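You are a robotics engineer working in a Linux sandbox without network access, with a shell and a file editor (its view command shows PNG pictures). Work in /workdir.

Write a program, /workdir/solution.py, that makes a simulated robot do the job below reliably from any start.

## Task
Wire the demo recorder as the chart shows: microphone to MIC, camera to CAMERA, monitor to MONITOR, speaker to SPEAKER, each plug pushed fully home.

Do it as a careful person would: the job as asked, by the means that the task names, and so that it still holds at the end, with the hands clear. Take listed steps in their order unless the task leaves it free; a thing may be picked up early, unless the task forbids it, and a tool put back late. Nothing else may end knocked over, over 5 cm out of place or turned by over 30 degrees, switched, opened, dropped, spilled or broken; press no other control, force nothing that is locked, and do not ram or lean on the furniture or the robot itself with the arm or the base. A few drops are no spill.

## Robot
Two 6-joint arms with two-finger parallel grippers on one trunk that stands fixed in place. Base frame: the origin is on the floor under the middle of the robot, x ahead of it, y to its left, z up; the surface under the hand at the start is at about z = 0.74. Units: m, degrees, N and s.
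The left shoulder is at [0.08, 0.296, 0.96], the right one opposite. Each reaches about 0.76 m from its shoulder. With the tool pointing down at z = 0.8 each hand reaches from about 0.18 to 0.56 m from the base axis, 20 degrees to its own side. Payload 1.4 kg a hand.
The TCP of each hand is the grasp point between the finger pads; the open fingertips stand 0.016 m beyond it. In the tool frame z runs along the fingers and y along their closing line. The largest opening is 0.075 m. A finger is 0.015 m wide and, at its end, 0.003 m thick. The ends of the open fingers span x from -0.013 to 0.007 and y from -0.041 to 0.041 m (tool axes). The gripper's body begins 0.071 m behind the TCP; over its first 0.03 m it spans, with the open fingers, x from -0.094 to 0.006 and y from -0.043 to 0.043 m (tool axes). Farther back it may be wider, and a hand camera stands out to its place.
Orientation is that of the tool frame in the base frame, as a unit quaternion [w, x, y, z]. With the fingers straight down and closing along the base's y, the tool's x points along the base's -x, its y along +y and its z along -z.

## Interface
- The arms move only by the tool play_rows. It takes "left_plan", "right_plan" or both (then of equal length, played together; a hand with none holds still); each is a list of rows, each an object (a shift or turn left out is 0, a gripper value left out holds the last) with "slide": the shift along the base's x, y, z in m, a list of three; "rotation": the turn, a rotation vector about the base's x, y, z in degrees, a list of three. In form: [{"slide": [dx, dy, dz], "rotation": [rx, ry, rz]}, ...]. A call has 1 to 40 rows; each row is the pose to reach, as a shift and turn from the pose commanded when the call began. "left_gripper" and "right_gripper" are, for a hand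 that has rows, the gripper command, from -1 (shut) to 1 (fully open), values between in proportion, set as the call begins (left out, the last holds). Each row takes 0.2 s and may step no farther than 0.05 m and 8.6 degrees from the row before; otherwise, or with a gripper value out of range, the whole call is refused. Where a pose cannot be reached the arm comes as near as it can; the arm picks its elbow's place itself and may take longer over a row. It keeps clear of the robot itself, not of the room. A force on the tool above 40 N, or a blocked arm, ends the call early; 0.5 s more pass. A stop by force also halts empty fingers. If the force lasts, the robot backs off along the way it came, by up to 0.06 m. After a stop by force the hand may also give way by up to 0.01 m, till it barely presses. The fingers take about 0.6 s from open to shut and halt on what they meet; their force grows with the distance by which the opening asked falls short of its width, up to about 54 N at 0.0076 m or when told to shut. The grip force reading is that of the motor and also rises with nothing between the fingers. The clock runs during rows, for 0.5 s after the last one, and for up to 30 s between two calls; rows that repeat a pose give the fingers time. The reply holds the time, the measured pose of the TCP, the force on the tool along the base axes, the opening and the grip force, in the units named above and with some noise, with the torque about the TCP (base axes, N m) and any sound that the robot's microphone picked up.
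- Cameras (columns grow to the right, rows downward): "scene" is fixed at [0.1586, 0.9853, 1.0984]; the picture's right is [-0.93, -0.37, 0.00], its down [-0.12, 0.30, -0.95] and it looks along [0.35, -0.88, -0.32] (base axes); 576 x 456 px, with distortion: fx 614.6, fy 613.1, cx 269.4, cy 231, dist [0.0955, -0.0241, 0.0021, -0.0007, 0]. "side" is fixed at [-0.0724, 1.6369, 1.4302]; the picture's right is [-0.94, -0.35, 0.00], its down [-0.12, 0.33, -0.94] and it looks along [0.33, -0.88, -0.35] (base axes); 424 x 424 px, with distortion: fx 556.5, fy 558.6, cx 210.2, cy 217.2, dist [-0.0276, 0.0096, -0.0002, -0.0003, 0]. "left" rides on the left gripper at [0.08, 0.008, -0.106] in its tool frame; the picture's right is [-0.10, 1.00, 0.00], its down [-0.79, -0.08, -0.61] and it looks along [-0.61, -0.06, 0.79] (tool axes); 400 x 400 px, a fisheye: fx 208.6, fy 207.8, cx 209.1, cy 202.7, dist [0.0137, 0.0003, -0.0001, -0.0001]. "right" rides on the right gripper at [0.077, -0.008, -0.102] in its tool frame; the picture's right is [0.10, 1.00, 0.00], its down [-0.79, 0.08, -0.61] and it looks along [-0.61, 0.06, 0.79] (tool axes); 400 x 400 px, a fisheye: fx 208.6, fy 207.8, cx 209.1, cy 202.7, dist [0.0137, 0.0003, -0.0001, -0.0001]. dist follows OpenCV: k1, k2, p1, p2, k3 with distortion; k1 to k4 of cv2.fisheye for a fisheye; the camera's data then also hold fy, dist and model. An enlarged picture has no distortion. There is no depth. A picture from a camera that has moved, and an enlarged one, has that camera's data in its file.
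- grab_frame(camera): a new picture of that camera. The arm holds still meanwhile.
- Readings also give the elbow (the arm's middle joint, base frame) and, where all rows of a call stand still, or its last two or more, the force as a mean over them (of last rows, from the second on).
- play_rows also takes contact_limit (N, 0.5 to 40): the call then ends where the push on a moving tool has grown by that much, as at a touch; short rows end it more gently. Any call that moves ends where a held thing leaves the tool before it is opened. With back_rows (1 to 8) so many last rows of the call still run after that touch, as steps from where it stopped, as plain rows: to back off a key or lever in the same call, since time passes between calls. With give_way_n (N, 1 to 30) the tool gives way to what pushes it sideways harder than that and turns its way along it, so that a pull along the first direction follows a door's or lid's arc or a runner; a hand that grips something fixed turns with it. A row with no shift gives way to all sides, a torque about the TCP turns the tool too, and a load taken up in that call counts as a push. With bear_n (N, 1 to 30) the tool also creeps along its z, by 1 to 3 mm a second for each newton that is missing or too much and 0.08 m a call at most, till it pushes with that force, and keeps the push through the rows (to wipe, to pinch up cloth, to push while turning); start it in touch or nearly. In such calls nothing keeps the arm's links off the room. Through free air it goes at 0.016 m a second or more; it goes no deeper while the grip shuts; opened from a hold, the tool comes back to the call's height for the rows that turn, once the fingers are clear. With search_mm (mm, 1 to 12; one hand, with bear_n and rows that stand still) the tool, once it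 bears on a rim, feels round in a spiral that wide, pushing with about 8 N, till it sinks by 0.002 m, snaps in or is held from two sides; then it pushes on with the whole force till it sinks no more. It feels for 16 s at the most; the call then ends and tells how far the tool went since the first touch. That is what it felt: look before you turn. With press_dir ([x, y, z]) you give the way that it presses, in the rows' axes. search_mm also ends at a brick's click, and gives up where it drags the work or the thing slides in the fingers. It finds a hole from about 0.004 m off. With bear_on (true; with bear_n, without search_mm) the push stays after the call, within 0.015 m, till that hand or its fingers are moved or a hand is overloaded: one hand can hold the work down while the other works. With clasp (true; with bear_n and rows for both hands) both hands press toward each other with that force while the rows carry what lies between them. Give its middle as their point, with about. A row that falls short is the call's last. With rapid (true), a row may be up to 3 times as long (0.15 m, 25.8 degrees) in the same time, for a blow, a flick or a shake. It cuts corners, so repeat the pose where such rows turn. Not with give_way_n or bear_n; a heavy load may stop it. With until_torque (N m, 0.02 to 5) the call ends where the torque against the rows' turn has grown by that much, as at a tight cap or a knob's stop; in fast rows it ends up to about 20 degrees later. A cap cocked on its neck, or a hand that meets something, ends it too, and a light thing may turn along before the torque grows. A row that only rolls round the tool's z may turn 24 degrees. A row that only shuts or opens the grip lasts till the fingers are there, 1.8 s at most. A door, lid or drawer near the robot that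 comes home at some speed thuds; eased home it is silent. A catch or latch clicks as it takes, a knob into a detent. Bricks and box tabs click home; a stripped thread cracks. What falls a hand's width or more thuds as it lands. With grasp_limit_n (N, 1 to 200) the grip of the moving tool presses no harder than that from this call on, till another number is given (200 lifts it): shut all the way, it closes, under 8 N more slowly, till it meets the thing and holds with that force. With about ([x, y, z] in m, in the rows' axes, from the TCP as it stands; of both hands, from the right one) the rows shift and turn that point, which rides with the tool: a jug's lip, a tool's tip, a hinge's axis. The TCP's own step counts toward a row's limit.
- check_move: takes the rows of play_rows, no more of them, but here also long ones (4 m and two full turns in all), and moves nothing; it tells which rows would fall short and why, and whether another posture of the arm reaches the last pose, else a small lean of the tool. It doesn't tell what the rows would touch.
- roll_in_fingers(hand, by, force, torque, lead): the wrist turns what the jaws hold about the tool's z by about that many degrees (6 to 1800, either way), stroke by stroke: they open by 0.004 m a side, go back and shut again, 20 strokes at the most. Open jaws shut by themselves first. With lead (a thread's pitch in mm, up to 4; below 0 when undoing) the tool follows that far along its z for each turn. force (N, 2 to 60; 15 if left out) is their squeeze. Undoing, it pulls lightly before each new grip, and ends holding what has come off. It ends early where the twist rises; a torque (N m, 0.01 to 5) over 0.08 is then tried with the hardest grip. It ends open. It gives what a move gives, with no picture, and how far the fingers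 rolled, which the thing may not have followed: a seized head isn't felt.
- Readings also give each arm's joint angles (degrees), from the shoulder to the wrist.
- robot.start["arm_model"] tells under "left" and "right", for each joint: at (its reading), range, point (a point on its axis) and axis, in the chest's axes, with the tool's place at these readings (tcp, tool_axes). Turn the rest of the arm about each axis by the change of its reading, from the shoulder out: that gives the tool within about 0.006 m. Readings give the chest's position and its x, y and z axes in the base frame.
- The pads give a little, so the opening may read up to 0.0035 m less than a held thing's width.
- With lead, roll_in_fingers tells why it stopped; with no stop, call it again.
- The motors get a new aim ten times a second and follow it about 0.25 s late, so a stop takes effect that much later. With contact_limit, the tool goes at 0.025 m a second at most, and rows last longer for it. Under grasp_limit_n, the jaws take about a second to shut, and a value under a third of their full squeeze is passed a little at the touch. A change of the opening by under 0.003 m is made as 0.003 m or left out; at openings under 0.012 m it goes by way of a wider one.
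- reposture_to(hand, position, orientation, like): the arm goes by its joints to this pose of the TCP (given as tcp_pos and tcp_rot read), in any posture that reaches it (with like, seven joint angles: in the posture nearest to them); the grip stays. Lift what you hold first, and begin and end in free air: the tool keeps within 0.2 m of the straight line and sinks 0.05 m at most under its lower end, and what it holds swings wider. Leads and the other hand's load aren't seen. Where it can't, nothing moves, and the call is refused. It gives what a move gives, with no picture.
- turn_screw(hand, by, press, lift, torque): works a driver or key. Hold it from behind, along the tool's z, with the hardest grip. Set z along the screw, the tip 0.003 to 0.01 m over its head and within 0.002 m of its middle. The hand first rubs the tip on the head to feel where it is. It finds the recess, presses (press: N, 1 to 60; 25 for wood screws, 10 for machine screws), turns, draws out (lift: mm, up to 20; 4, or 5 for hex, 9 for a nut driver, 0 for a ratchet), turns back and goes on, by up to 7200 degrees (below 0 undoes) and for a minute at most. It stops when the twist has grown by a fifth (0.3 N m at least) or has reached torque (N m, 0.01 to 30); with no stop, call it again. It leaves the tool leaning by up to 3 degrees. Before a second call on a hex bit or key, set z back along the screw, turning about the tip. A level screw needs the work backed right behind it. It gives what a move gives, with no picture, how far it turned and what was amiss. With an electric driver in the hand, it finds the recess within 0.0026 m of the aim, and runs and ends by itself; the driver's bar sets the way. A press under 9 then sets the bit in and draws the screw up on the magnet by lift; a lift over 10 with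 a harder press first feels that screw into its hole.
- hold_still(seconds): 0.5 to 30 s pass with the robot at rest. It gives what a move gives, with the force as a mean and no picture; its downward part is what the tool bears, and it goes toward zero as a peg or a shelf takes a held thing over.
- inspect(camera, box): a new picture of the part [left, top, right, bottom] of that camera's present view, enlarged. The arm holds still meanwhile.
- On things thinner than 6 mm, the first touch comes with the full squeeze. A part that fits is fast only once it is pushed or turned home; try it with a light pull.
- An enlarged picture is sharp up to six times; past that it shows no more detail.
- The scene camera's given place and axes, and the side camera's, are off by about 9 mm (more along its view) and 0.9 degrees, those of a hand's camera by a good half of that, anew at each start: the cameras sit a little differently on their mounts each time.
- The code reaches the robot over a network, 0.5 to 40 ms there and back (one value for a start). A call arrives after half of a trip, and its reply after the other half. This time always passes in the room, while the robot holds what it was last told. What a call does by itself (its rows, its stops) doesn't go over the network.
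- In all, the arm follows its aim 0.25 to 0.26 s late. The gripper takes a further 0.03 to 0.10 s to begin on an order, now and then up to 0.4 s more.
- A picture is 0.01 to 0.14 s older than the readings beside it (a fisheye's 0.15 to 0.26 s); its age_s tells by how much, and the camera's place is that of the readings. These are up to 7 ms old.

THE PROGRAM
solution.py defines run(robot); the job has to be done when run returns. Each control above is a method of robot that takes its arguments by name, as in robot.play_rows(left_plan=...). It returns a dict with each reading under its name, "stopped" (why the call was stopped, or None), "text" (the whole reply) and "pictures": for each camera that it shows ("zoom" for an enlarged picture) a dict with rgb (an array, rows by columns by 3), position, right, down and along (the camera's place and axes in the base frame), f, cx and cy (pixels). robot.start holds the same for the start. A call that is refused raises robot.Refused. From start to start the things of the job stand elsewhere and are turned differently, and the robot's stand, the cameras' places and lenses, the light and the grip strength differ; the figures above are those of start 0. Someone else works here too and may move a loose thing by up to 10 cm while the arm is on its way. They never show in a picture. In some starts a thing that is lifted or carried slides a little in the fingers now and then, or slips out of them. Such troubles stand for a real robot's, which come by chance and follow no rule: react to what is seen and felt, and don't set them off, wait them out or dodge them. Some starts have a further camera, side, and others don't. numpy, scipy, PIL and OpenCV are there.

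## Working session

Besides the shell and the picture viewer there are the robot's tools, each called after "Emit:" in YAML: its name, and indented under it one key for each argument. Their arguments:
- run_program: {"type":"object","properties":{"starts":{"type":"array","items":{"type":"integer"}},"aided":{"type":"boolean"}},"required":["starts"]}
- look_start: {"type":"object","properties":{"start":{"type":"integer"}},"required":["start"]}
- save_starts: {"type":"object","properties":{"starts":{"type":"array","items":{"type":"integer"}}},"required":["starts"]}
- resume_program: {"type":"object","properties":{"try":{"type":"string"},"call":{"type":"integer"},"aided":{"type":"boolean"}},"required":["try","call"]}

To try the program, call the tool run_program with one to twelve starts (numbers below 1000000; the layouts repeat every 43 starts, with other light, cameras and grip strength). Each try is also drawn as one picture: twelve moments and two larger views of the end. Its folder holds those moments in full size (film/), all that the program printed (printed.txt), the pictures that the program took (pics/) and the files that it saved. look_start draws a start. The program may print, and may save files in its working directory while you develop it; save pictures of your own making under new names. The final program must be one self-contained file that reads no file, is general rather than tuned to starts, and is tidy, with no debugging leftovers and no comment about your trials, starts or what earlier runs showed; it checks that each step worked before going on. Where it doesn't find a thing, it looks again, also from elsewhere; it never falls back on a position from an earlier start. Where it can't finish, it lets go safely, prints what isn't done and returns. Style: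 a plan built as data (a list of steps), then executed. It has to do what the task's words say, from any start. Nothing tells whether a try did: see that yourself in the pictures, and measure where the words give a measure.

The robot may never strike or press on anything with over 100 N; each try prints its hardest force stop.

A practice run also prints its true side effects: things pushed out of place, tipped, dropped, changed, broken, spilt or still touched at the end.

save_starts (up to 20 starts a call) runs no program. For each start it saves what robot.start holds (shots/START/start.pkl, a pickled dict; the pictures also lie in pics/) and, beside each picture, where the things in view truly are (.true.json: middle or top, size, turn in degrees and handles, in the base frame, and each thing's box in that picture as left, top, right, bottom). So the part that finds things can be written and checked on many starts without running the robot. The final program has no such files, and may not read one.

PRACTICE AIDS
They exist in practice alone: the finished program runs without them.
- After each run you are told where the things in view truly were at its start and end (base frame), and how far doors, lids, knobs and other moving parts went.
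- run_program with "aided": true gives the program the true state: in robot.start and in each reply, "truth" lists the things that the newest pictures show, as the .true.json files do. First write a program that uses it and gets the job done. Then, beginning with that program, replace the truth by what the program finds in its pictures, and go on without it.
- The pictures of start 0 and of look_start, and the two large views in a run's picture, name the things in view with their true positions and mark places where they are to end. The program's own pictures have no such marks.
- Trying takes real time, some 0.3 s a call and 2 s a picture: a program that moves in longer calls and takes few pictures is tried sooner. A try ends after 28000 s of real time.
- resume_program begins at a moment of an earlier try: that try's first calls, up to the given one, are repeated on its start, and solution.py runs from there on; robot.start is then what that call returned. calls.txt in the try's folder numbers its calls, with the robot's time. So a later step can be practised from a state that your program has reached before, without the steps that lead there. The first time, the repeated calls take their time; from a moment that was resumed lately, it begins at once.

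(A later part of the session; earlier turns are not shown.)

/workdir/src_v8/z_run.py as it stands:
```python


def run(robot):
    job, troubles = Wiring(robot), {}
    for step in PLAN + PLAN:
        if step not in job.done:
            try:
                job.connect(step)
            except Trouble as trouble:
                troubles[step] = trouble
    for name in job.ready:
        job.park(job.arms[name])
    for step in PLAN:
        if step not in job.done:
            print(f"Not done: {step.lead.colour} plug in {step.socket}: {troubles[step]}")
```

```bash
cd /workdir && cat src/e_job.py | head -420
```

```text
# ---------------------------------------------------------------- the job

# One plug to put in: the hand, the lead, the socket, and the side (1 is left) from which the plug comes. A plug that
# can't be taken from behind as it lies is first laid down at `stage` (x, y, heading). The `first` plug of a lead may
# draw that along a `track` (x, z), so that the second plug comes to lie under it. A `neighbour` is a lead that still
# lies loose beside it, and may be in the way.
Connect = namedtuple("Connect", "hand lead socket side stage first track neighbour", defaults=(False, None, None))
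# A lead to lift from its side of the devices, carry along `track` with the grip at `heading`, and lay out before the
# devices, with one plug at `stage` and the other to the right of it.
Fetch = namedtuple("Fetch", "hand lead side stage track heading")

TWO_HANDED_PLAN = [Connect("left", RED, "MIC", 1, (-0.135, 0.22, -50), True, (-0.12, 0.15), GREY),
                   Connect("left", RED, "microphone", 1, (-0.11, 0.24, 30)),
                   Connect("left", GREY, "CAMERA", 1, (-0.135, 0.32, -50), True, (-0.14, 0.15)),
                   Connect("left", GREY, "camera", 1, (-0.14, 0.2, 20)),
                   Connect("right", BLACK, "MONITOR", -1, (-0.135, -0.2, 50), True, (-0.12, 0.15), GREEN),
                   Connect("right", BLACK, "monitor", -1, (-0.11, -0.21, -30)),
                   Connect("right", GREEN, "SPEAKER", -1, (-0.135, -0.26, 50), True, (-0.12, 0.15)),
                   Connect("right", GREEN, "speaker", -1, (-0.115, -0.25, -30))]
# For a bench that is turned so far to the left that the right arm reaches no socket.
LEFT_HANDED_PLAN = [Fetch("left", RED, 1, (-0.13, -0.06), (-0.04, 0.37), -90),
                    Connect("left", RED, "microphone", -1, (-0.12, -0.03, 20), True),
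                    Connect("left", RED, "MIC", -1, (-0.1, 0.0, -50)),
                    Fetch("left", GREY, 1, (-0.13, -0.1), (-0.04, 0.37), -90),
                    Connect("left", GREY, "camera", -1, (-0.12, -0.07, 20), True),
                    Connect("left", GREY, "CAMERA", -1, (-0.11, -0.07, -50)),
                    Fetch("right", BLACK, -1, (-0.1, -0.07), (-0.11, 0.35), -20),
                    Connect("left", BLACK, "MONITOR", -1, (-0.11, -0.08, 10), True, (-0.1, 0.15)),
                    Connect("left", BLACK, "monitor", -1, (-0.11, -0.22, -30)),
                    Connect("left", GREEN, "SPEAKER", -1, (-0.12, -0.26, 0), True, (-0.1, 0.15)),
                    Connect("left", GREEN, "speaker", -1, (-0.115, -0.27, -30))]

# Ways to hold a plug from behind, best first: the grip's pitch on it, and how far behind the middle of its body the
# fingers pinch it. A steep hand needs less room, but meets the device while the plug is still `short` of home. A round
# plug also goes in with the hand rolled to one side.
Hold = namedtuple("Hold", "pitch pinch short roll", defaults=(0, 0))
HOLDS = [Hold(0, 0.007), Hold(-6, 0.007), Hold(-12, 0.007), Hold(-15, 0.009), Hold(-17, 0.011), Hold(-20, 0.013),
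         Hold(-23, 0.003, 0.01), Hold(-28, -0.001, 0.017)]
ROLLS = (0, -18, 18)

# How far a plug may be from where it is thought to be: along, across and up; roll, pitch and heading.
ON_BENCH = np.array((0.005, 0.005, 0.0005, DEG, DEG, 10 * DEG))
IN_FINGERS = (0.002, 0.0003, 0.0012, DEG, 4 * DEG, 0.7 * DEG)
IN_SOCKET = (0.004, 0.0005, 0.0005, DEG, DEG, DEG)
# The way of the upper plug while a hanging lead is laid out along x.
LAYING = ((0.25, 0, 0.3), (0.18, 0, 0.21), (0.1, 0, 0.11), (0, 0, 0.04))
DROOP = np.array([0, 0, 0.0007])
AHEAD, ACROSS = np.array([1.0, 0, 0]), np.array([0, 1.0, 1])
FORCES = (4, 7, 11, 15, 18, 20, 25, 29, 31, 31, 31)
STEADY_FORCE = 20
BENDING = np.array([0.00029, 0, 0.00019])
ROCKING = np.array([(0, 0, 0), (0, 0, -3), (0, 0, -4), (0, 0, 0), (0, 0, 3), (0, 0, 0), (0, 2, -1), (0, 2.5, 0),
                    (0, 0, 0), (0, -2, -1), (0, -2.5, 0), (0, 0, 0)])


def socket_pose(name):
    return level(0, SOCKETS[name][0] / 1000, SOCKET_HEIGHT, 0)


def tip_of(lead):
    return pose((BODY_END + lead.pin_length, 0, 0))


def held_in(hold):
    """The pose in the grip of a plug that is held so."""
    return grip_pose(0, 0, 0, 0, -hold.pitch) @ pose(hold.pinch * AHEAD, -hold.roll * DEG * AHEAD)


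def behind(hold):
    """The grip's heading on a plug that is taken for this hold, and its place along that."""
    return 0, 0.001 - hold.pinch


def raised(grip, height):
    return pose((0, 0, height)) @ grip


def on_bench(grip, opening):
    """The same pose at the height where the fingertips touch the bench."""
    ends = corners((-0.0055, 0.0065), (-opening / 2, opening / 2), (0.0155,))
    return raised(grip, -apply(grip @ TOOL_IN_GRIP, ends)[:, 2].min())


def is_home(plug, snapped):
    """A plug is home if it snapped and stayed, or if its body is flush with the panel."""
    return plug is not None and -plug[0, 3] - BODY_END < (0.005 if snapped else 0.0005)


def among_devices(plug):
    """Whether a plug's cable leads straight in between the devices."""
    x, y, _ = apply(plug, (-0.1, 0, 0))
    return x > 0 and max(abs(y), abs(plug[1, 3])) < 0.28 and abs(heading_of(plug)) > 150


class Wiring:
    """The state of the job, and the skills that its steps are made of."""

    def __init__(self, robot):
        self.readings, self.obstacles = dict(robot.start), list(FIXTURES)
        self.arms = {name: Arm(robot, self.readings, name, self.obstacles) for name in ("left", "right")}
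        self.robot, self.row, self.ready, self.tipping = robot, None, set(), 1
        self.last_seen, self.plugged, self.lodged, self.lifts, self.cramped = {}, set(), set(), Counter(), False

    # -- getting the bearings

    @staticmethod
    def home_ground(arm):
        """The y from which an arm looks about: beyond the middle of the row, if that passes close by its shoulder."""
        return -0.28 * arm.side * (apply(inverse(arm.row), arm.chain.points[0])[0] > -0.31)

    def find_devices(self, arm):
        """Looks at the panels from a safe distance until their lettering is recognised."""
        views = [View(picture) for name, picture in self.readings["pictures"].items() if name != "side"]
        for attempt in range(9):
            rows = [self.row] if self.row is not None and attempt < 3 else guess_rows(views)
            if not rows:
                x, y = ((0.3, 0.27), (0.34, 0.15), (0.24, 0.42))[attempt % 3]
                with suppress(Trouble):
                    arm.go(raised(arm.grip, 1.05 - arm.tool_read[2, 3]),
                           inverse(arm.row) @ grip_pose(x, arm.side * y, 1.05, 0, -8))
                views = [View(self.robot.grab_frame(camera=name)["pictures"][name]) for name in ("scene", *self.arms)]
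                continue
            row = rows[attempt // 3 % len(rows)]
            for each in self.arms.values():
                if each.name not in self.ready:
                    each.assume(row)
                if each is not arm:
                    self.park(each)
            with suppress(Trouble):
                y = self.home_ground(arm) + arm.side * (0.13, 0.03, 0.22)[attempt % 3]
                arm.travel(arm.nearest(-0.13, y, 0.17, 0, 4))
            view = arm.look()
            for turn in (0, 6, -6, 12, -12):
                arm.assume(row @ level(0, 0, 0, turn))
                if arm.register(view, 0.08, 8):
                    row = arm.tool_read @ GRIP_IN_TOOL @ inverse(arm.grip)
                    self.row = level(*row[:2, 3], BENCH_HEIGHT, heading_of(row))
                    return
            view.frame = view.read
            views.append(view)
        raise Trouble("the devices were not found")

    def calibrate(self, arm):
        """Teaches the arm where its camera and its fingertips truly are."""
        self.find_devices(arm)
        side, tips, sights = arm.side, False, 0
        for x, y, z, heading, pitch in ((-0.1, 0.05, 0.12, 0, 0), (-0.11, 0.2, 0.08, 0, -32), (-0.1, 0.26, 0.12, 0, 0),
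                                        (-0.12, 0.3, 0.08, -40, 0), (-0.12, 0.1, 0.08, 45, 0),
                                        (-0.14, 0.22, 0.045, 0, -24), (-0.09, 0.17, 0.05, 0, 0)):
            try:
                arm.travel(arm.nearest(x, self.home_ground(arm) + side * y, z, side * heading, pitch))
            except Trouble:
                continue
            sights += arm.register(arm.look(), 0.03)
            lens, fingers = (arm.grip @ TOOL_IN_GRIP @ arm.camera)[:3, 3], arm.grip[:3, 3]
            beyond = fingers + (fingers - lens) * fingers[2] / (lens[2] - fingers[2])
            tips = tips or pitch < 0 and beyond[0] < -0.025 and arm.calibrate_fingertips()
        if sights < 3 or not tips:
            raise Trouble(f"the {arm.name} arm could not get its bearings")
        self.ready.add(arm.name)

    def choose_plan(self):
        """The plan that suits the place of the devices."""
        left, right = self.arms.values()
        with suppress(Trouble):
            self.calibrate(left)
        if self.row is None:
            self.find_devices(left)
        right.assume(self.row)
        grip = socket_pose("MONITOR") @ inverse(held_in(HOLDS[0]) @ pose(BODY_END * AHEAD))
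        return TWO_HANDED_PLAN if right.room(grip, 0) > 0.02 else LEFT_HANDED_PLAN

    # -- finding a plug

    def masked(self, arm, view, margin=0.002):
        """Mask of what the hand, the devices and the seated plugs cover in a picture."""
        boxes = [np.array(box) + (-0.003, 0.003) for box in self.obstacles]
        parts = [corners(xs, ys, zs) for xs, span, zs in boxes
                 for cuts in [np.linspace(*span, 1 + int(np.ptp(span) / 0.08 + 1))] for ys in zip(cuts, cuts[1:])]
        return arm.hidden(view, margin) | view.cover(parts)

    def look_down(self, arm, x, y, height):
        """Brings the camera over a place on the bench, as nearly as the arm can."""
        for up, back, heading, pitch in itertools.product((0, 0.04), (-0.02, 0.03, -0.07, 0.08, 0.13),
                                                          (0, 35 * np.sign(y), arm.azimuth((x, y))), (-32, -17, -2)):
            grip = level(x, y, height + up, heading) @ grip_pose(-back, 0, 0, 0, pitch)
            if arm.suits(grip, FULL_OPENING, 0.025, 0.015):
                return arm.travel(grip, FULL_OPENING)
        raise Trouble("no view of that place")

    def survey(self, arm, lead, place, height):
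        """Looks down on a place: likely poses of this lead's plugs round it."""
        try:
            self.look_down(arm, *place, height)
        except Trouble:
            return []
        view = arm.look()
        arm.register(view)
        return [guess for _, guess in spot_plugs(view, lead, self.masked(arm, view))]

    def identify(self, arm, lead, guess):
        """The exact pose of a plug that lies about there, or None if there is none."""
        view = arm.zoom(guess[:3, 3], 0.05)
        hidden, fits = self.masked(arm, view), []
        for flip in (0, 180):
            plug, agreed = fit_lying(view, lead, guess @ level(0, 0, 0, flip), ON_BENCH, hidden)
            behind = level(*plug[:2, 3], plug[2, 3] - 0.002, heading_of(plug))
            cable = plastic_on(view, lead, hidden, behind, (-0.043, -0.031), (-0.007, 0.008))
            fits.append((agreed + 0.4 * cable.max(1).mean(), agreed, plug))
        _, agreed, plug = max(fits, key=lambda one: one[0])
        return plug if agreed > 0.6 else None

    def find_plug(self, arm, lead, side, first, usual):
        """A loose plug of the lead: the one that was last seen or, of an untouched lead, the one toward the robot."""
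        spare = None
        expected = self.last_seen.get(lead, np.array((-0.25, usual[1]) if first else usual))
        elsewhere = np.array([(-0.1, 0.27), (-0.08, 0.47), (-0.1, 0.1), (0.08, 0.42), (-0.1, -0.05)]) * (1, side)
        for count, place in enumerate([self.last_seen.get(lead, usual), usual, *elsewhere]):
            guesses = self.survey(arm, lead, place, 0.1 if count < 2 else 0.14)
            for guess in sorted(guesses, key=lambda one: np.linalg.norm(one[:2, 3] - expected)):
                if np.linalg.norm(guess[:2, 3] - place) > 0.07:
                    place = guess[:2, 3]
                    guess = min(self.survey(arm, lead, place, 0.1), default=guess,
                                key=lambda one: np.linalg.norm(one[:2, 3] - place))
                plug = self.identify(arm, lead, guess)
                if plug is not None and (not first or plug[0, 3] < 0.03 or abs(heading_of(plug)) > 90):
                    self.last_seen[lead] = plug[:2, 3]
                    return plug
                spare = spare if plug is None else plug
        if spare is None:
            raise Trouble(f"no loose {lead.colour} plug was found")
        return spare

    def in_the_way(self, arm, step, plug):
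        """Whether the neighbouring lead lies where the fingers will close on this plug, or where it is to be laid."""
        view = arm.look()
        hidden, half = self.masked(arm, view), step.lead.body[0] / 2 + 0.011
        near = [plastic_on(view, step.neighbour, hidden, level(*plug[:3, 3], heading_of(plug)), xs, (-width, width))
                for xs, width in (((-0.02, BODY_END - 0.002), half), ((-0.055, -0.02), 0.01))]
        return (sum((patch > 0.6).sum() for patch in near) > 25
                or any(score > 0.6 and abs(other[1, 3]) < abs(step.stage[1]) + 0.06
                       for score, other in spot_plugs(view, step.neighbour, hidden)))

    def crossed(self, arm, step):
        """Whether the two leads touch, while the neighbour's near plug is free to be lifted."""
        self.look_down(arm, 0.055, 0.41 * arm.side, 0.22)
        arm.locate()
        patch = level(0, 0.42 * arm.side, 0.003, 0), (-0.16, 0.3), (-0.16, 0.16)
        views = [arm.zoom((x, 0.42 * arm.side, 0), 0.14) for x in (-0.03, 0.19)]
        own, other = (np.max([plastic_on(view, lead, self.masked(arm, view), *patch) for view in views], axis=0) > 0.6
                      for lead in (step.lead, step.neighbour))
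        other = streaks(other)
        apart = cv2.distanceTransform(np.uint8(~other), cv2.DIST_L2, 3)
        contacts = np.argwhere(streaks(own & (apart > 2.5)) & (apart < 8))
        return len(contacts) > 20 and np.linalg.norm(contacts - np.argwhere(other)[0], axis=1).min() > 50

    # -- taking and laying down

    def choose_grasp(self, arm, lead, plug, ways, pitches, rolls, skews):
        """The least awkward free and reachable pose of the grip on a lying plug, or None.

        A way to take it is the grip's heading on the plug and its place along that.
        """
        arm.narrow(self.span(lead))
        options, stubborn = itertools.product(ways, pitches, rolls, skews), 14 if lead.body[0] > 0.02 else 45

        def awkwardness(option):
            (flip, along), _, roll, skew = option
            return 15 * (flip and abs(along) > 0.008) + 2.5 * abs(roll) + abs(skew) + 2.5 * max(0, abs(skew) - stubborn)

        for (flip, along), pitch, roll, skew in sorted(options, key=awkwardness):
            x, y, _ = apply(plug, (along, 0, 0))
            grip = on_bench(grip_pose(x, y, 0, heading_of(plug) + flip + skew, pitch, roll), self.span(lead))
            if all(arm.suits(raised(grip, height), self.span(lead), 0.004) for height in (0, 0.04, 0.07)):
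                return grip
        return None

    def any_grasp(self, arm, lead, plug):
        """A pose of the grip in which a plug can at least be moved, from its front if that can be done."""
        grip = self.choose_grasp(arm, lead, plug, ((180, 0), behind(HOLDS[0]), (180, 0.01), (180, -0.011)),
                                 (-24, -32, -12, 0, 10, 17, -45), (0, 12, -12, 20, -20),
                                 (0, 7, -7, 14, -14, 21, -21, 32, -32, 45, -45))
        if grip is None:
            raise Trouble(f"the {lead.colour} plug is out of reach")
        return raised(grip, 0.0065 * self.cramped)

    @staticmethod
    def span(lead):
        return lead.body[0] + 0.016

    @staticmethod
    def holds(arm, lead):
        return abs(arm.opening + 0.0014 - lead.body[0]) < 0.0016

    def take(self, arm, lead, plug, grip):
        """Picks a plug up from the bench."""
        skew, self.cramped = abs(plug[:2, 0] @ grip[:2, 1]), False
        arm.travel(raised(grip, 0.03), opening=self.span(lead) + 0.03 * max(0, skew - 0.36))
        arm.locate()
        view = arm.zoom(plug[:3, 3], 0.04)
        seen, agreed = fit_lying(view, lead, plug, 0.4 * ON_BENCH, arm.hidden(view, 0.001), (8, 16, 24))
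        if agreed < 0.35:
            raise Trouble("the plug is no longer there")
        if agreed > 0.6:
            (pitch, roll), heading = np.arcsin(seen[2, :2]) / DEG, heading_of(plug)
            roll *= 0.65 * (lead.body[0] != lead.body[1] and 12 < abs(roll) < 50)
            grip = (resting(lead, *seen[:2, 3], heading, pitch * (pitch < -5), roll)
                    @ inverse(resting(lead, *plug[:2, 3], heading)) @ grip)
            if roll:
                grip = max(grip, on_bench(grip, arm.opening), key=lambda one: one[2, 3])
        arm.go(raised(grip, 0.012), raised(grip, -0.002), stride=0.01, touching=True)
        if gap(arm.grip, grip)[2] > 0.003:
            raise Cramped("something lies under the fingers")
        arm.set_opening(0)
        if arm.opening > lead.body[0] + 0.0015 + 0.03 * skew * (skew > 0.4):
            raise Cramped("the fingers closed on more than the plug")
        arm.go(raised(grip, 0.035))
        if arm.opening < lead.body[1] - 0.003:
            raise Trouble("the fingers did not get the plug")

    def tip_over(self, arm, lead, grip):
        """Rolls a flat plug that stands between the open fingers onto a broad face, each time to the other side."""
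        self.tipping, touch = -self.tipping, (arm.opening - lead.body[1]) / 2
        arc = ((0, 0.013), (touch, 0.014), (touch + 0.011, 0.018), (touch + 0.024, 0.019))
        for way in (self.tipping, -self.tipping):
            path = arm.route([pose(way * aside * grip[:3, 1]) @ raised(grip, up) for aside, up in arc], 0.004, 0.003)
            if path is not None:
                return arm.drive(path)

    def lay_down(self, arm, lead):
        """Lowers the hand to the bench where it is, lets go, sees that the plug lies flat, and rises."""
        grip, upright = on_bench(arm.grip, self.span(lead)), 0.009 < arm.opening < lead.body[0] - 0.006
        arm.go(raised(grip, 0.012), raised(grip, 0.001), stride=0.015, touching=True)
        arm.set_opening(self.span(lead) + 0.008)
        self.last_seen[lead] = grip[:2, 3]
        if upright:
            self.tip_over(arm, lead, grip)
        arm.go(raised(arm.grip, 0.06))

    def lay_at(self, arm, lead, ways):
        """Carries the held plug along the first of these ways (lists of poses) that is free, and lays it down."""
        for *vias, end in ways:
            end = on_bench(end, self.span(lead))
            if all(arm.suits(raised(end, height), self.span(lead) + 0.008, spare=0.007) for height in (0, 0.03)):
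                path = arm.route(vias + [raised(end, 0.03)])
                if path is not None:
                    arm.drive(path)
                    return self.lay_down(arm, lead)
        raise Trouble("there is no room to lay the plug down")

    def turn_round(self, arm, step, plug):
        """Lays a plug where and so that it can be taken from behind."""
        grip = self.any_grasp(arm, step.lead, plug)
        flip = 180 * (plug[:2, 0] @ grip[:2, 0] < 0)
        heading, pitch, roll = arm.numbers(grip)[3:]
        side, (*stop, wanted) = step.side, step.stage
        via = (-0.14, side * max(side * plug[1, 3], side * stop[1] + 0.1))
        if not step.first or abs(heading_of(plug)) < 135:
            via = stop
        ahead = arm.azimuth(stop)
        self.take(arm, step.lead, plug, grip)
        self.lay_at(arm, step.lead, ([arm.nearest(*via, 0.05, (heading + end) / 2, min(pitch, -20), arm.opening),
                                      grip_pose(*stop, 0, end, pitch, roll)]
                                     for end in np.linspace(ahead + wrap(wanted + flip - ahead), ahead, 26)))

    def lay_out(self, arm, lead, plug, places, heading):
        """Takes a plug so that its cable leaves at about this heading, hangs that at these places, and lays it down."""
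        grip, way = self.any_grasp(arm, lead, plug), []
        from_behind = plug[:2, 0] @ grip[:2, 0] > 0
        self.take(arm, lead, plug, grip)
        for place in places:
            ahead = arm.azimuth(place)
            poses = (grip_pose(*place, ahead, lean) @ level(0, 0, 0, share * wrap(heading + 180 * from_behind - ahead))
                     @ grip_pose(0.04 if from_behind else -0.04, 0, 0, 0, -24)
                     for lean in range(0, 61, 12) for share in (1, 0.75, 0.5, 0))
            way += itertools.islice((one for one in poses if arm.suits(one, lead.body[0], 0.014, 0.012)
                                     and arm.route([*way, one], 0.016)), 1)
        if not way or way[-1][2, 3] > 0.12:
            raise Trouble("there is no way to lay the lead out")
        arm.go(*way, stride=0.016)
        self.lay_down(arm, lead)

    def lay_aside(self, arm, lead, clear_of):
        """Lifts a whole lead off the bench by its near plug, and lays it out straight, away from a place."""
        self.lifts[lead] += 1
        plug = self.find_plug(arm, lead, arm.side, True, (-0.06, clear_of[1]))
        x, y = plug[:2, 3]
        rise = arm.side * max(arm.side * y, 0.35)
        lift = [(x + 0.05, (y + rise) / 2, 0.15)]
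        if among_devices(plug):
            lift = [(-0.1, y, 0.1), (-0.09, y, 0.33), (-0.05, rise, 0.33)]
        lane = pose((-0.1, arm.side * (0.5 if abs(clear_of[1]) < 0.44 else 0.36), 0))
        self.lay_out(arm, lead, plug, [*lift, (0.06, rise, 0.31), *apply(lane, LAYING)], 0)

    # -- putting a plug in

    def choose_hold(self, arm, step, depth):
        """The best hold in which the arm has room to push the plug on from where its tip is so deep in the socket."""
        lead, socket = step.lead, socket_pose(step.socket)
        arm.narrow(self.span(lead))
        rolls = ROLLS if lead.body[0] == lead.body[1] else ROLLS[:1]
        holds = [hold._replace(roll=roll) for hold in HOLDS for roll in rolls
                 if hold.short <= 0.6 * max(0, lead.pin_length - max(depth, 0))]
        for spare, hold in itertools.product((0.013, 0.008, 0.004, 0, -0.004), holds):
            grips = (socket @ pose(end * AHEAD) @ inverse(held_in(hold) @ tip_of(lead))
                     for end in (depth, lead.pin_length - hold.short))
            if all(arm.suits(grip, self.span(lead), -0.004, spare) for grip in grips):
                return hold
        raise Trouble("the arm has no room before the socket")

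    def carry(self, arm, step, hold):
        """Brings the held plug before its socket; a first plug draws the lead after it, along the bench."""
        start, end, side = arm.grip[1, 3], socket_pose(step.socket)[1, 3], step.side
        front = arm.nearest(-0.1, end + 0.025 * side, 0.06, 0, -30 + 0.6 * hold.pitch, arm.opening)
        if step.track is None or side * (start - end) < 0.08:
            return arm.travel(front)
        x, z = step.track
        way = [(x, y, z, side * max(-95, side * arm.azimuth((x, y)) - 100), -10 + hold.pitch)
```

```bash
cd /workdir && sed -n 420,710p src/e_job.py; cat src/z_run.py
```

```text
        way = [(x, y, z, side * max(-95, side * arm.azimuth((x, y)) - 100), -10 + hold.pitch)
               for y in (start - 0.03 * side, end)] + [(max(x, -0.085), end, min(z, 0.1), -30 * side, -15 + hold.pitch)]
        arm.go(*(arm.nearest(*stop, arm.opening) for stop in way), front)

    def see_hold(self, arm, lead, hold, held, view, grip, spread):
        """The plug's pose in the grip, from a picture of it in the fingers."""
        hidden, best = arm.hidden(view, 0.0005), (held, 0)
        for pitch in (0, 10, -10, 20, -20):
            plug, agreed = fit_plug(view, lead, grip @ pose(turn=(0, pitch * DEG, 0)) @ held, spread, hidden,
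                                    (0.003, 0.002, 0.001, 0.001))
            if agreed > best[1] + 0.15:
                best = inverse(grip) @ plug, agreed
            if best[1] > 0.8:
                break
        held, agreed = best
        *_, high, roll, rise, turn = gap(np.eye(4), inverse(held_in(hold)) @ held) / (1, 1, 1, DEG, DEG, DEG)
        square = np.hypot(roll, turn) < 9 and -(15 if agreed > 0.8 else 9) < rise < 9 and abs(high) < 0.005
        if agreed < 0.5 or not square:
            raise Trouble("the plug has slid in the fingers")
        return held

    def feel(self, arm, tip):
        """The true pose of the plug's tip while the arm bends under its push."""
        for search in (0.015, 0.03, 0.009):
            grip = arm.grip_under_load(search)
            if grip is not None:
                return grip @ tip
        raise Trouble("the panel is out of sight")

    def push(self, arm, tip, seen, places, forces):
        """Leads the plug's tip, level, from where it was seen through these places, pushing with these forces."""
        bend, path = arm.grip @ tip @ inverse(seen), [arm.joints]
        strains = [arm.strain((arm.grip @ tip)[:3, 3], force) for force in forces]
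        for place in places:
            path.append(arm.joints_for(bend @ pose(place) @ inverse(tip), path[-1])[0])
        arm.follow(np.add(arm.led(path[1:]), strains))

    def stand_off(self, arm, tip, place):
        """Brings the plug's tip to a place: level if the arm has room for that, else nose down."""
        poses = [grip_pose(*place, 0, pitch) @ inverse(tip) for pitch in (0, -6, -12, -20, -30)]
        arm.go(next((grip for grip in poses if arm.suits(grip, arm.opening, 0.004, 0.003)), poses[0]), stride=0.008)

    def touch(self, arm, lead, tip, place):
        """Brings the plug's tip straight up to a place on the panel and sets it on lightly; its pose there."""
        for distance in (0.026, 0.016, 0.006):
            self.stand_off(arm, tip, place - distance * AHEAD)
            if distance < 0.02:
                arm.locate(0.007)
        if not self.holds(arm, lead):
            raise Trouble("the plug has slipped out")
        self.push(arm, tip, arm.grip @ tip, place + np.outer(np.arange(-3, 4) * 0.001, AHEAD),
                  np.outer((0, 0, 0, 0, 1, 2.5, FORCES[0]), AHEAD))
        return self.feel(arm, tip)

    def measure_hold(self, arm, step, hold, held):
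        """Where the plug truly sits in the grip: seen against the bench, and its tip touched on the panel."""
        lead, above = step.lead, socket_pose(step.socket)[:3, 3] + (0, 0, 0.01)
        if not self.holds(arm, lead):
            raise Trouble("the plug has slipped out")
        view, grip = arm.zoom(apply(arm.grip @ held, (0.004, 0, 0)), 0.032), arm.grip
        held = self.see_hold(arm, lead, hold, held, view, grip, IN_FINGERS)
        for _ in range(3):
            seen = self.touch(arm, lead, held @ tip_of(lead), above)[:3, 3]
            arm.relax()
            clear = 0.005 < seen[2] - SOCKET_HEIGHT < 0.02
            if clear:
                held = self.see_hold(arm, lead, hold, held @ pose(-seen[0] * AHEAD), view, grip,
                                     (0.0003, *IN_FINGERS[1:]))
            if clear and seen[0] < 0.0045:
                return held
            above = above + (0, 0, 0.8 * (SOCKET_HEIGHT + 0.01 - seen[2]))
        raise Missed("the plug's tip did not meet the panel")

    def enter(self, arm, lead, tip, centre):
        """Feels for the socket with the plug's tip until that sinks in; its pose then."""
        share, aim = np.linspace(0, 1, 36), centre
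        spiral = np.sin(np.pi * share)[:, None] * np.c_[0 * share, np.cos(24 * share), np.sin(24 * share)]
        for radius in (0.0025, 0.003, 0.004, 0.004, 0.006, 0.009):
            seen = self.touch(arm, lead, tip, aim)
            miss = (seen[:3, 3] - centre) * ACROSS
            if seen[0, 3] < lead.entry and np.linalg.norm(miss) < radius:
                self.push(arm, tip, seen, centre + radius * spiral, np.outer([2.5] * 35 + [FORCES[0]], AHEAD))
                seen = self.feel(arm, tip)
            if seen[0, 3] > lead.entry and np.linalg.norm((seen[:3, 3] - centre) * ACROSS) < 0.006:
                return seen
            aim = aim - 0.7 * miss
            arm.relax()
        raise Missed("the plug did not find the socket")

    def press_home(self, arm, step, hold, tip, seen):
        """Feeds the plug in with no more force than it takes, rocking it where it sticks, till it snaps home.

        The snap can come a little before the end, so the push goes on till the plug sinks no more.
        """
        centre = socket_pose(step.socket)[:3, 3] + DROOP
        level_now, held_force, stride = 0, FORCES[0], 0.003
        deepest = step.lead.pin_length + (-hold.short - 0.004 if hold.short else 0.005)
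        for _ in range(40):
            force, depth, snapped = FORCES[level_now], seen[0, 3], arm.heard_snap
            if snapped:
                forces = np.outer([np.clip(force, 15, STEADY_FORCE)] * 2, AHEAD)
            elif force > STEADY_FORCE:
                aside = (0, 0, 2 * (level_now % 3 - 1) * (force == FORCES[-1]))
                forces = np.outer((18, force, force, force, 16), AHEAD) + aside
            else:
                forces = force * AHEAD + (ROCKING if force > 12 else ROCKING[:1])
            places = centre + (depth + stride) * AHEAD + np.outer(forces[:, 0] - held_force, BENDING)
            held_force = 0
            with suppress(Trouble):
                self.push(arm, tip, seen, places, forces)
                held_force = forces[-1, 0]
            seen = self.feel(arm, tip)
            sunk = seen[0, 3] - depth
            stride = 0.002 if arm.heard_snap else np.clip(1.3 * sunk, 0.002, 0.006)
            level_now += sunk < 0.0012 and not arm.heard_snap
            if seen[0, 3] > 0.003:
                self.lodged.add(step)
            elif force > 12 and step not in self.lodged:
                arm.relax()
                raise Missed("the plug stood on the socket's rim")
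            if snapped and sunk < 0.0006 or level_now == len(FORCES) or seen[0, 3] > deepest:
                break
        arm.relax()

    def insert(self, arm, step, hold, held):
        """Carries the held plug to its socket, finds that with its tip, and pushes the plug in."""
        centre, arm.heard_snap = socket_pose(step.socket)[:3, 3] + DROOP, False
        for tries_left in (2, 1, 0):
            self.carry(arm, step, hold)
            try:
                held = self.measure_hold(arm, step, hold, held)
                tip = held @ tip_of(step.lead)
                return self.press_home(arm, step, hold, tip, self.enter(arm, step.lead, tip, centre))
            except Missed:
                if not tries_left:
                    raise
                tip = held @ tip_of(step.lead)
                self.stand_off(arm, tip, (arm.grip @ tip)[:3, 3] - 0.025 * AHEAD)

    def let_go(self, arm, step):
        """Leaves the plug in its socket; True if it is home."""
        arm.set_opening(self.span(step.lead))
        x, y, z, heading, pitch, _ = arm.numbers(arm.grip)
        arm.go(arm.nearest(x - 0.02, y, z + 0.05, heading, pitch, arm.opening))
        return is_home(self.seen_in_socket(arm, step), arm.heard_snap)

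    def seen_in_socket(self, arm, step):
        """The pose of the plug that sticks in the step's socket, or None."""
        lead, home, fits = step.lead, socket_pose(step.socket) @ pose((-BODY_END, 0, 0)), [(None, 0)]
        for x, aside, z, pitch in ((-0.075, 0, 0.095, -18), (-0.06, -0.015, 0.11, -28), (-0.04, 0.015, 0.12, -32)):
            try:
                arm.travel(arm.nearest(x, home[1, 3] + aside, z, 0, pitch), FULL_OPENING)
            except Trouble:
                continue
            if not arm.locate(0.007):
                continue
            view = arm.zoom(apply(home, (-0.01, 0, 0)), 0.045)
            for out in np.arange(0, lead.pin_length, 0.006):
                fits.append(fit_plug(view, lead, home @ pose(-out * AHEAD), IN_SOCKET, arm.hidden(view, 0.001)))
            if max(agreed for _, agreed in fits) > 0.8:
                break
        plug, agreed = max(fits, key=lambda result: result[1])
        return plug if agreed > 0.55 else None

    def push_again(self, arm, step, plug):
        """Takes a plug that sticks in its socket and pushes it home."""
        hold = self.choose_hold(arm, step, (plug @ tip_of(step.lead))[0, 3])
        grip, tip = pose(plug[:3, 3]) @ inverse(held_in(hold)), held_in(hold) @ tip_of(step.lead)
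        arm.travel(raised(grip, 0.03), self.span(step.lead))
        for height in (0.008, 0):
            arm.locate()
            arm.go(raised(grip, height), stride=0.008)
        arm.set_opening(0)
        if not self.holds(arm, step.lead):
            raise Trouble("the fingers did not get the plug")
        arm.heard_snap = False
        self.press_home(arm, step, hold, tip, self.feel(arm, tip))

    # -- the steps of the plan

    def recover(self, arm, step):
        """After a mishap: lays down what the hand holds, or leaves it in its socket, and lifts the hand."""
        arm.relax()
        holding = arm.opening > 0.003 and arm.reading("finger_force") > 20
        if holding and step not in self.lodged and not self.cramped:
            with suppress(Trouble):
                x, y, _, heading = arm.numbers(arm.grip)[:4]
                if arm.room(grip_pose(-0.11, y, 0.01, 0, -20), FULL_OPENING) < 0 and arm.azimuth((x, y)) < 45:
                    x, y, heading = step.stage[0], step.stage[1] - 0.08, 0
                    arm.travel(arm.nearest(x, y, 0.06, heading, -20, arm.opening))
                self.lay_at(arm, step.lead, ([grip_pose(np.clip(x, -0.14, limit), y, 0, heading, pitch)]
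                                             for pitch in (0, -12, -24, -32)
                                             for limit in (-0.1 if abs(y) < 0.33 else x, -0.085, -0.07)))
        if arm.reading("finger_force") > 20 and arm.opening > 0.003:
            self.last_seen[step.lead] = arm.grip[:2, 3]
        arm.set_opening(max(arm.opening, self.span(step.lead)))
        with suppress(Trouble):
            arm.go(raised(arm.grip, max(0.005, 0.07 - arm.grip[2, 3])))

    def fetch(self, arm, step):
        """One try at fetching a lead; True once it is seen to lie in its place."""
        if step.lead in self.plugged:
            return True
        plug = self.find_plug(arm, step.lead, step.side, True, (-0.06, 0.36 * step.side))
        x, y = plug[:2, 3]
        if x < 0 and abs(y - step.stage[1]) < 0.1:
            return True
        laying, (ahead, height) = apply(level(*step.stage, 0, -90), LAYING), step.track
        lift = [(x + 0.05, y, 0.14), (ahead + 0.07, y, 0.23), (ahead + 0.08, y, height), (ahead, y, height),
                (ahead, (y + laying[0, 1]) / 2, height)]
        self.lay_out(arm, step.lead, plug, [*lift, *laying], step.heading)
        return False

    def connect(self, arm, step):
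        """One try at putting a plug in; True once it is seen to be home."""
        plug = self.seen_in_socket(arm, step) if step in self.lodged else None
        if plug is not None:
            if is_home(plug, False):
                return True
            self.push_again(arm, step, plug)
            return self.let_go(arm, step)
        self.lodged.discard(step)
        usual = (-0.06, 0.39 * step.side) if step.first else step.stage[:2]
        plug = self.find_plug(arm, step.lead, step.side, step.first, usual)
        if step.first and among_devices(plug) and self.lifts[step.lead] < 5:
            self.lay_aside(arm, step.lead, plug[:2, 3])
            return False
        if step.neighbour and self.lifts[step.neighbour] < 3:
            if self.in_the_way(arm, step, plug) or self.crossed(arm, step):
                self.lay_aside(arm, step.neighbour, plug[:2, 3])
                return False
            self.lifts[step.neighbour] = 3
        hold = self.choose_hold(arm, step, -0.006)
        grip = self.choose_grasp(arm, step.lead, plug, [behind(hold)], hold.pitch + np.array((0, 5, -3)), [0],
                                 (0, 7, -7, 14, -14, 21, -21))
        if grip is None or plug[2, 2] < 0.5 or self.cramped or step.first and abs(heading_of(plug)) > 145:
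            self.turn_round(arm, step, plug)
            return False
        pinched = inverse(grip) @ level(*grip[:2, 3], step.lead.body[1] / 2, heading_of(grip))
        held = pinched @ held_in(hold._replace(pitch=0))
        self.take(arm, step.lead, plug, grip)
        if not self.holds(arm, step.lead):
            raise Trouble("the plug has turned in the fingers")
        self.insert(arm, step, hold, held)
        return self.let_go(arm, step)

    def carry_out(self, step):
        """Carries out one step of the plan, beginning it anew after a mishap."""
        arm, trouble, plugging = self.arms[step.hand], Trouble("it did not get there"), isinstance(step, Connect)
        if plugging and not step.first and step.lead not in self.plugged:
            raise Trouble("the lead's other plug is not in")
        if arm.name not in self.ready:
            self.calibrate(arm)
        for other in self.arms.values():
            if other is not arm:
                self.park(other)
        self.cramped = False
        for _ in range(10):
            try:
                if (self.connect if plugging else self.fetch)(arm, step):
                    break
            except Trouble as mishap:
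                trouble, self.cramped = mishap, isinstance(mishap, Cramped)
                with suppress(Trouble):
                    self.recover(arm, step)
        else:
            raise trouble
        if plugging:
            y = socket_pose(step.socket)[1, 3]
            self.obstacles.append(((-0.05, 0), (y - 0.011, y + 0.011), (0.03, 0.048)))
            self.last_seen.pop(step.lead, None)
            self.plugged.add(step.lead)

    def park(self, arm):
        """Swings an arm to its side, high over the bench and clear of the devices."""
        if arm.side * arm.tool_read[1, 3] > 0.38 and arm.tool_read[2, 3] > BENCH_HEIGHT + 0.17:
            if arm.clearance(arm.grip, arm.opening) > 0.02:
                return
        for x, y, z in ((0.28, 0.45, 0.95), (0.06, 0.57, 0.95), (0.2, 0.42, 0.97)):
            grip = inverse(arm.row) @ grip_pose(x, arm.side * y, z, 20 * arm.side, -32)
            if arm.suits(grip, FULL_OPENING, 0.03):
                with suppress(Trouble):
                    return arm.travel(grip, FULL_OPENING)


def run(robot):
    job = Wiring(robot)
    try:
        plan = job.choose_plan()
    except Trouble as trouble:
        print(f"Not done: no plug is in, because {trouble}")
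        return
    left, troubles = list(plan), {}
    for step in plan + plan:
        if step in left:
            try:
                job.carry_out(step)
                left.remove(step)
            except Trouble as trouble:
                troubles[step] = trouble
    for name in job.ready:
        job.park(job.arms[name])
    for step in left:
        if isinstance(step, Connect):
            print(f"Not done: {step.lead.colour} plug in {step.socket}: {troubles[step]}")
```

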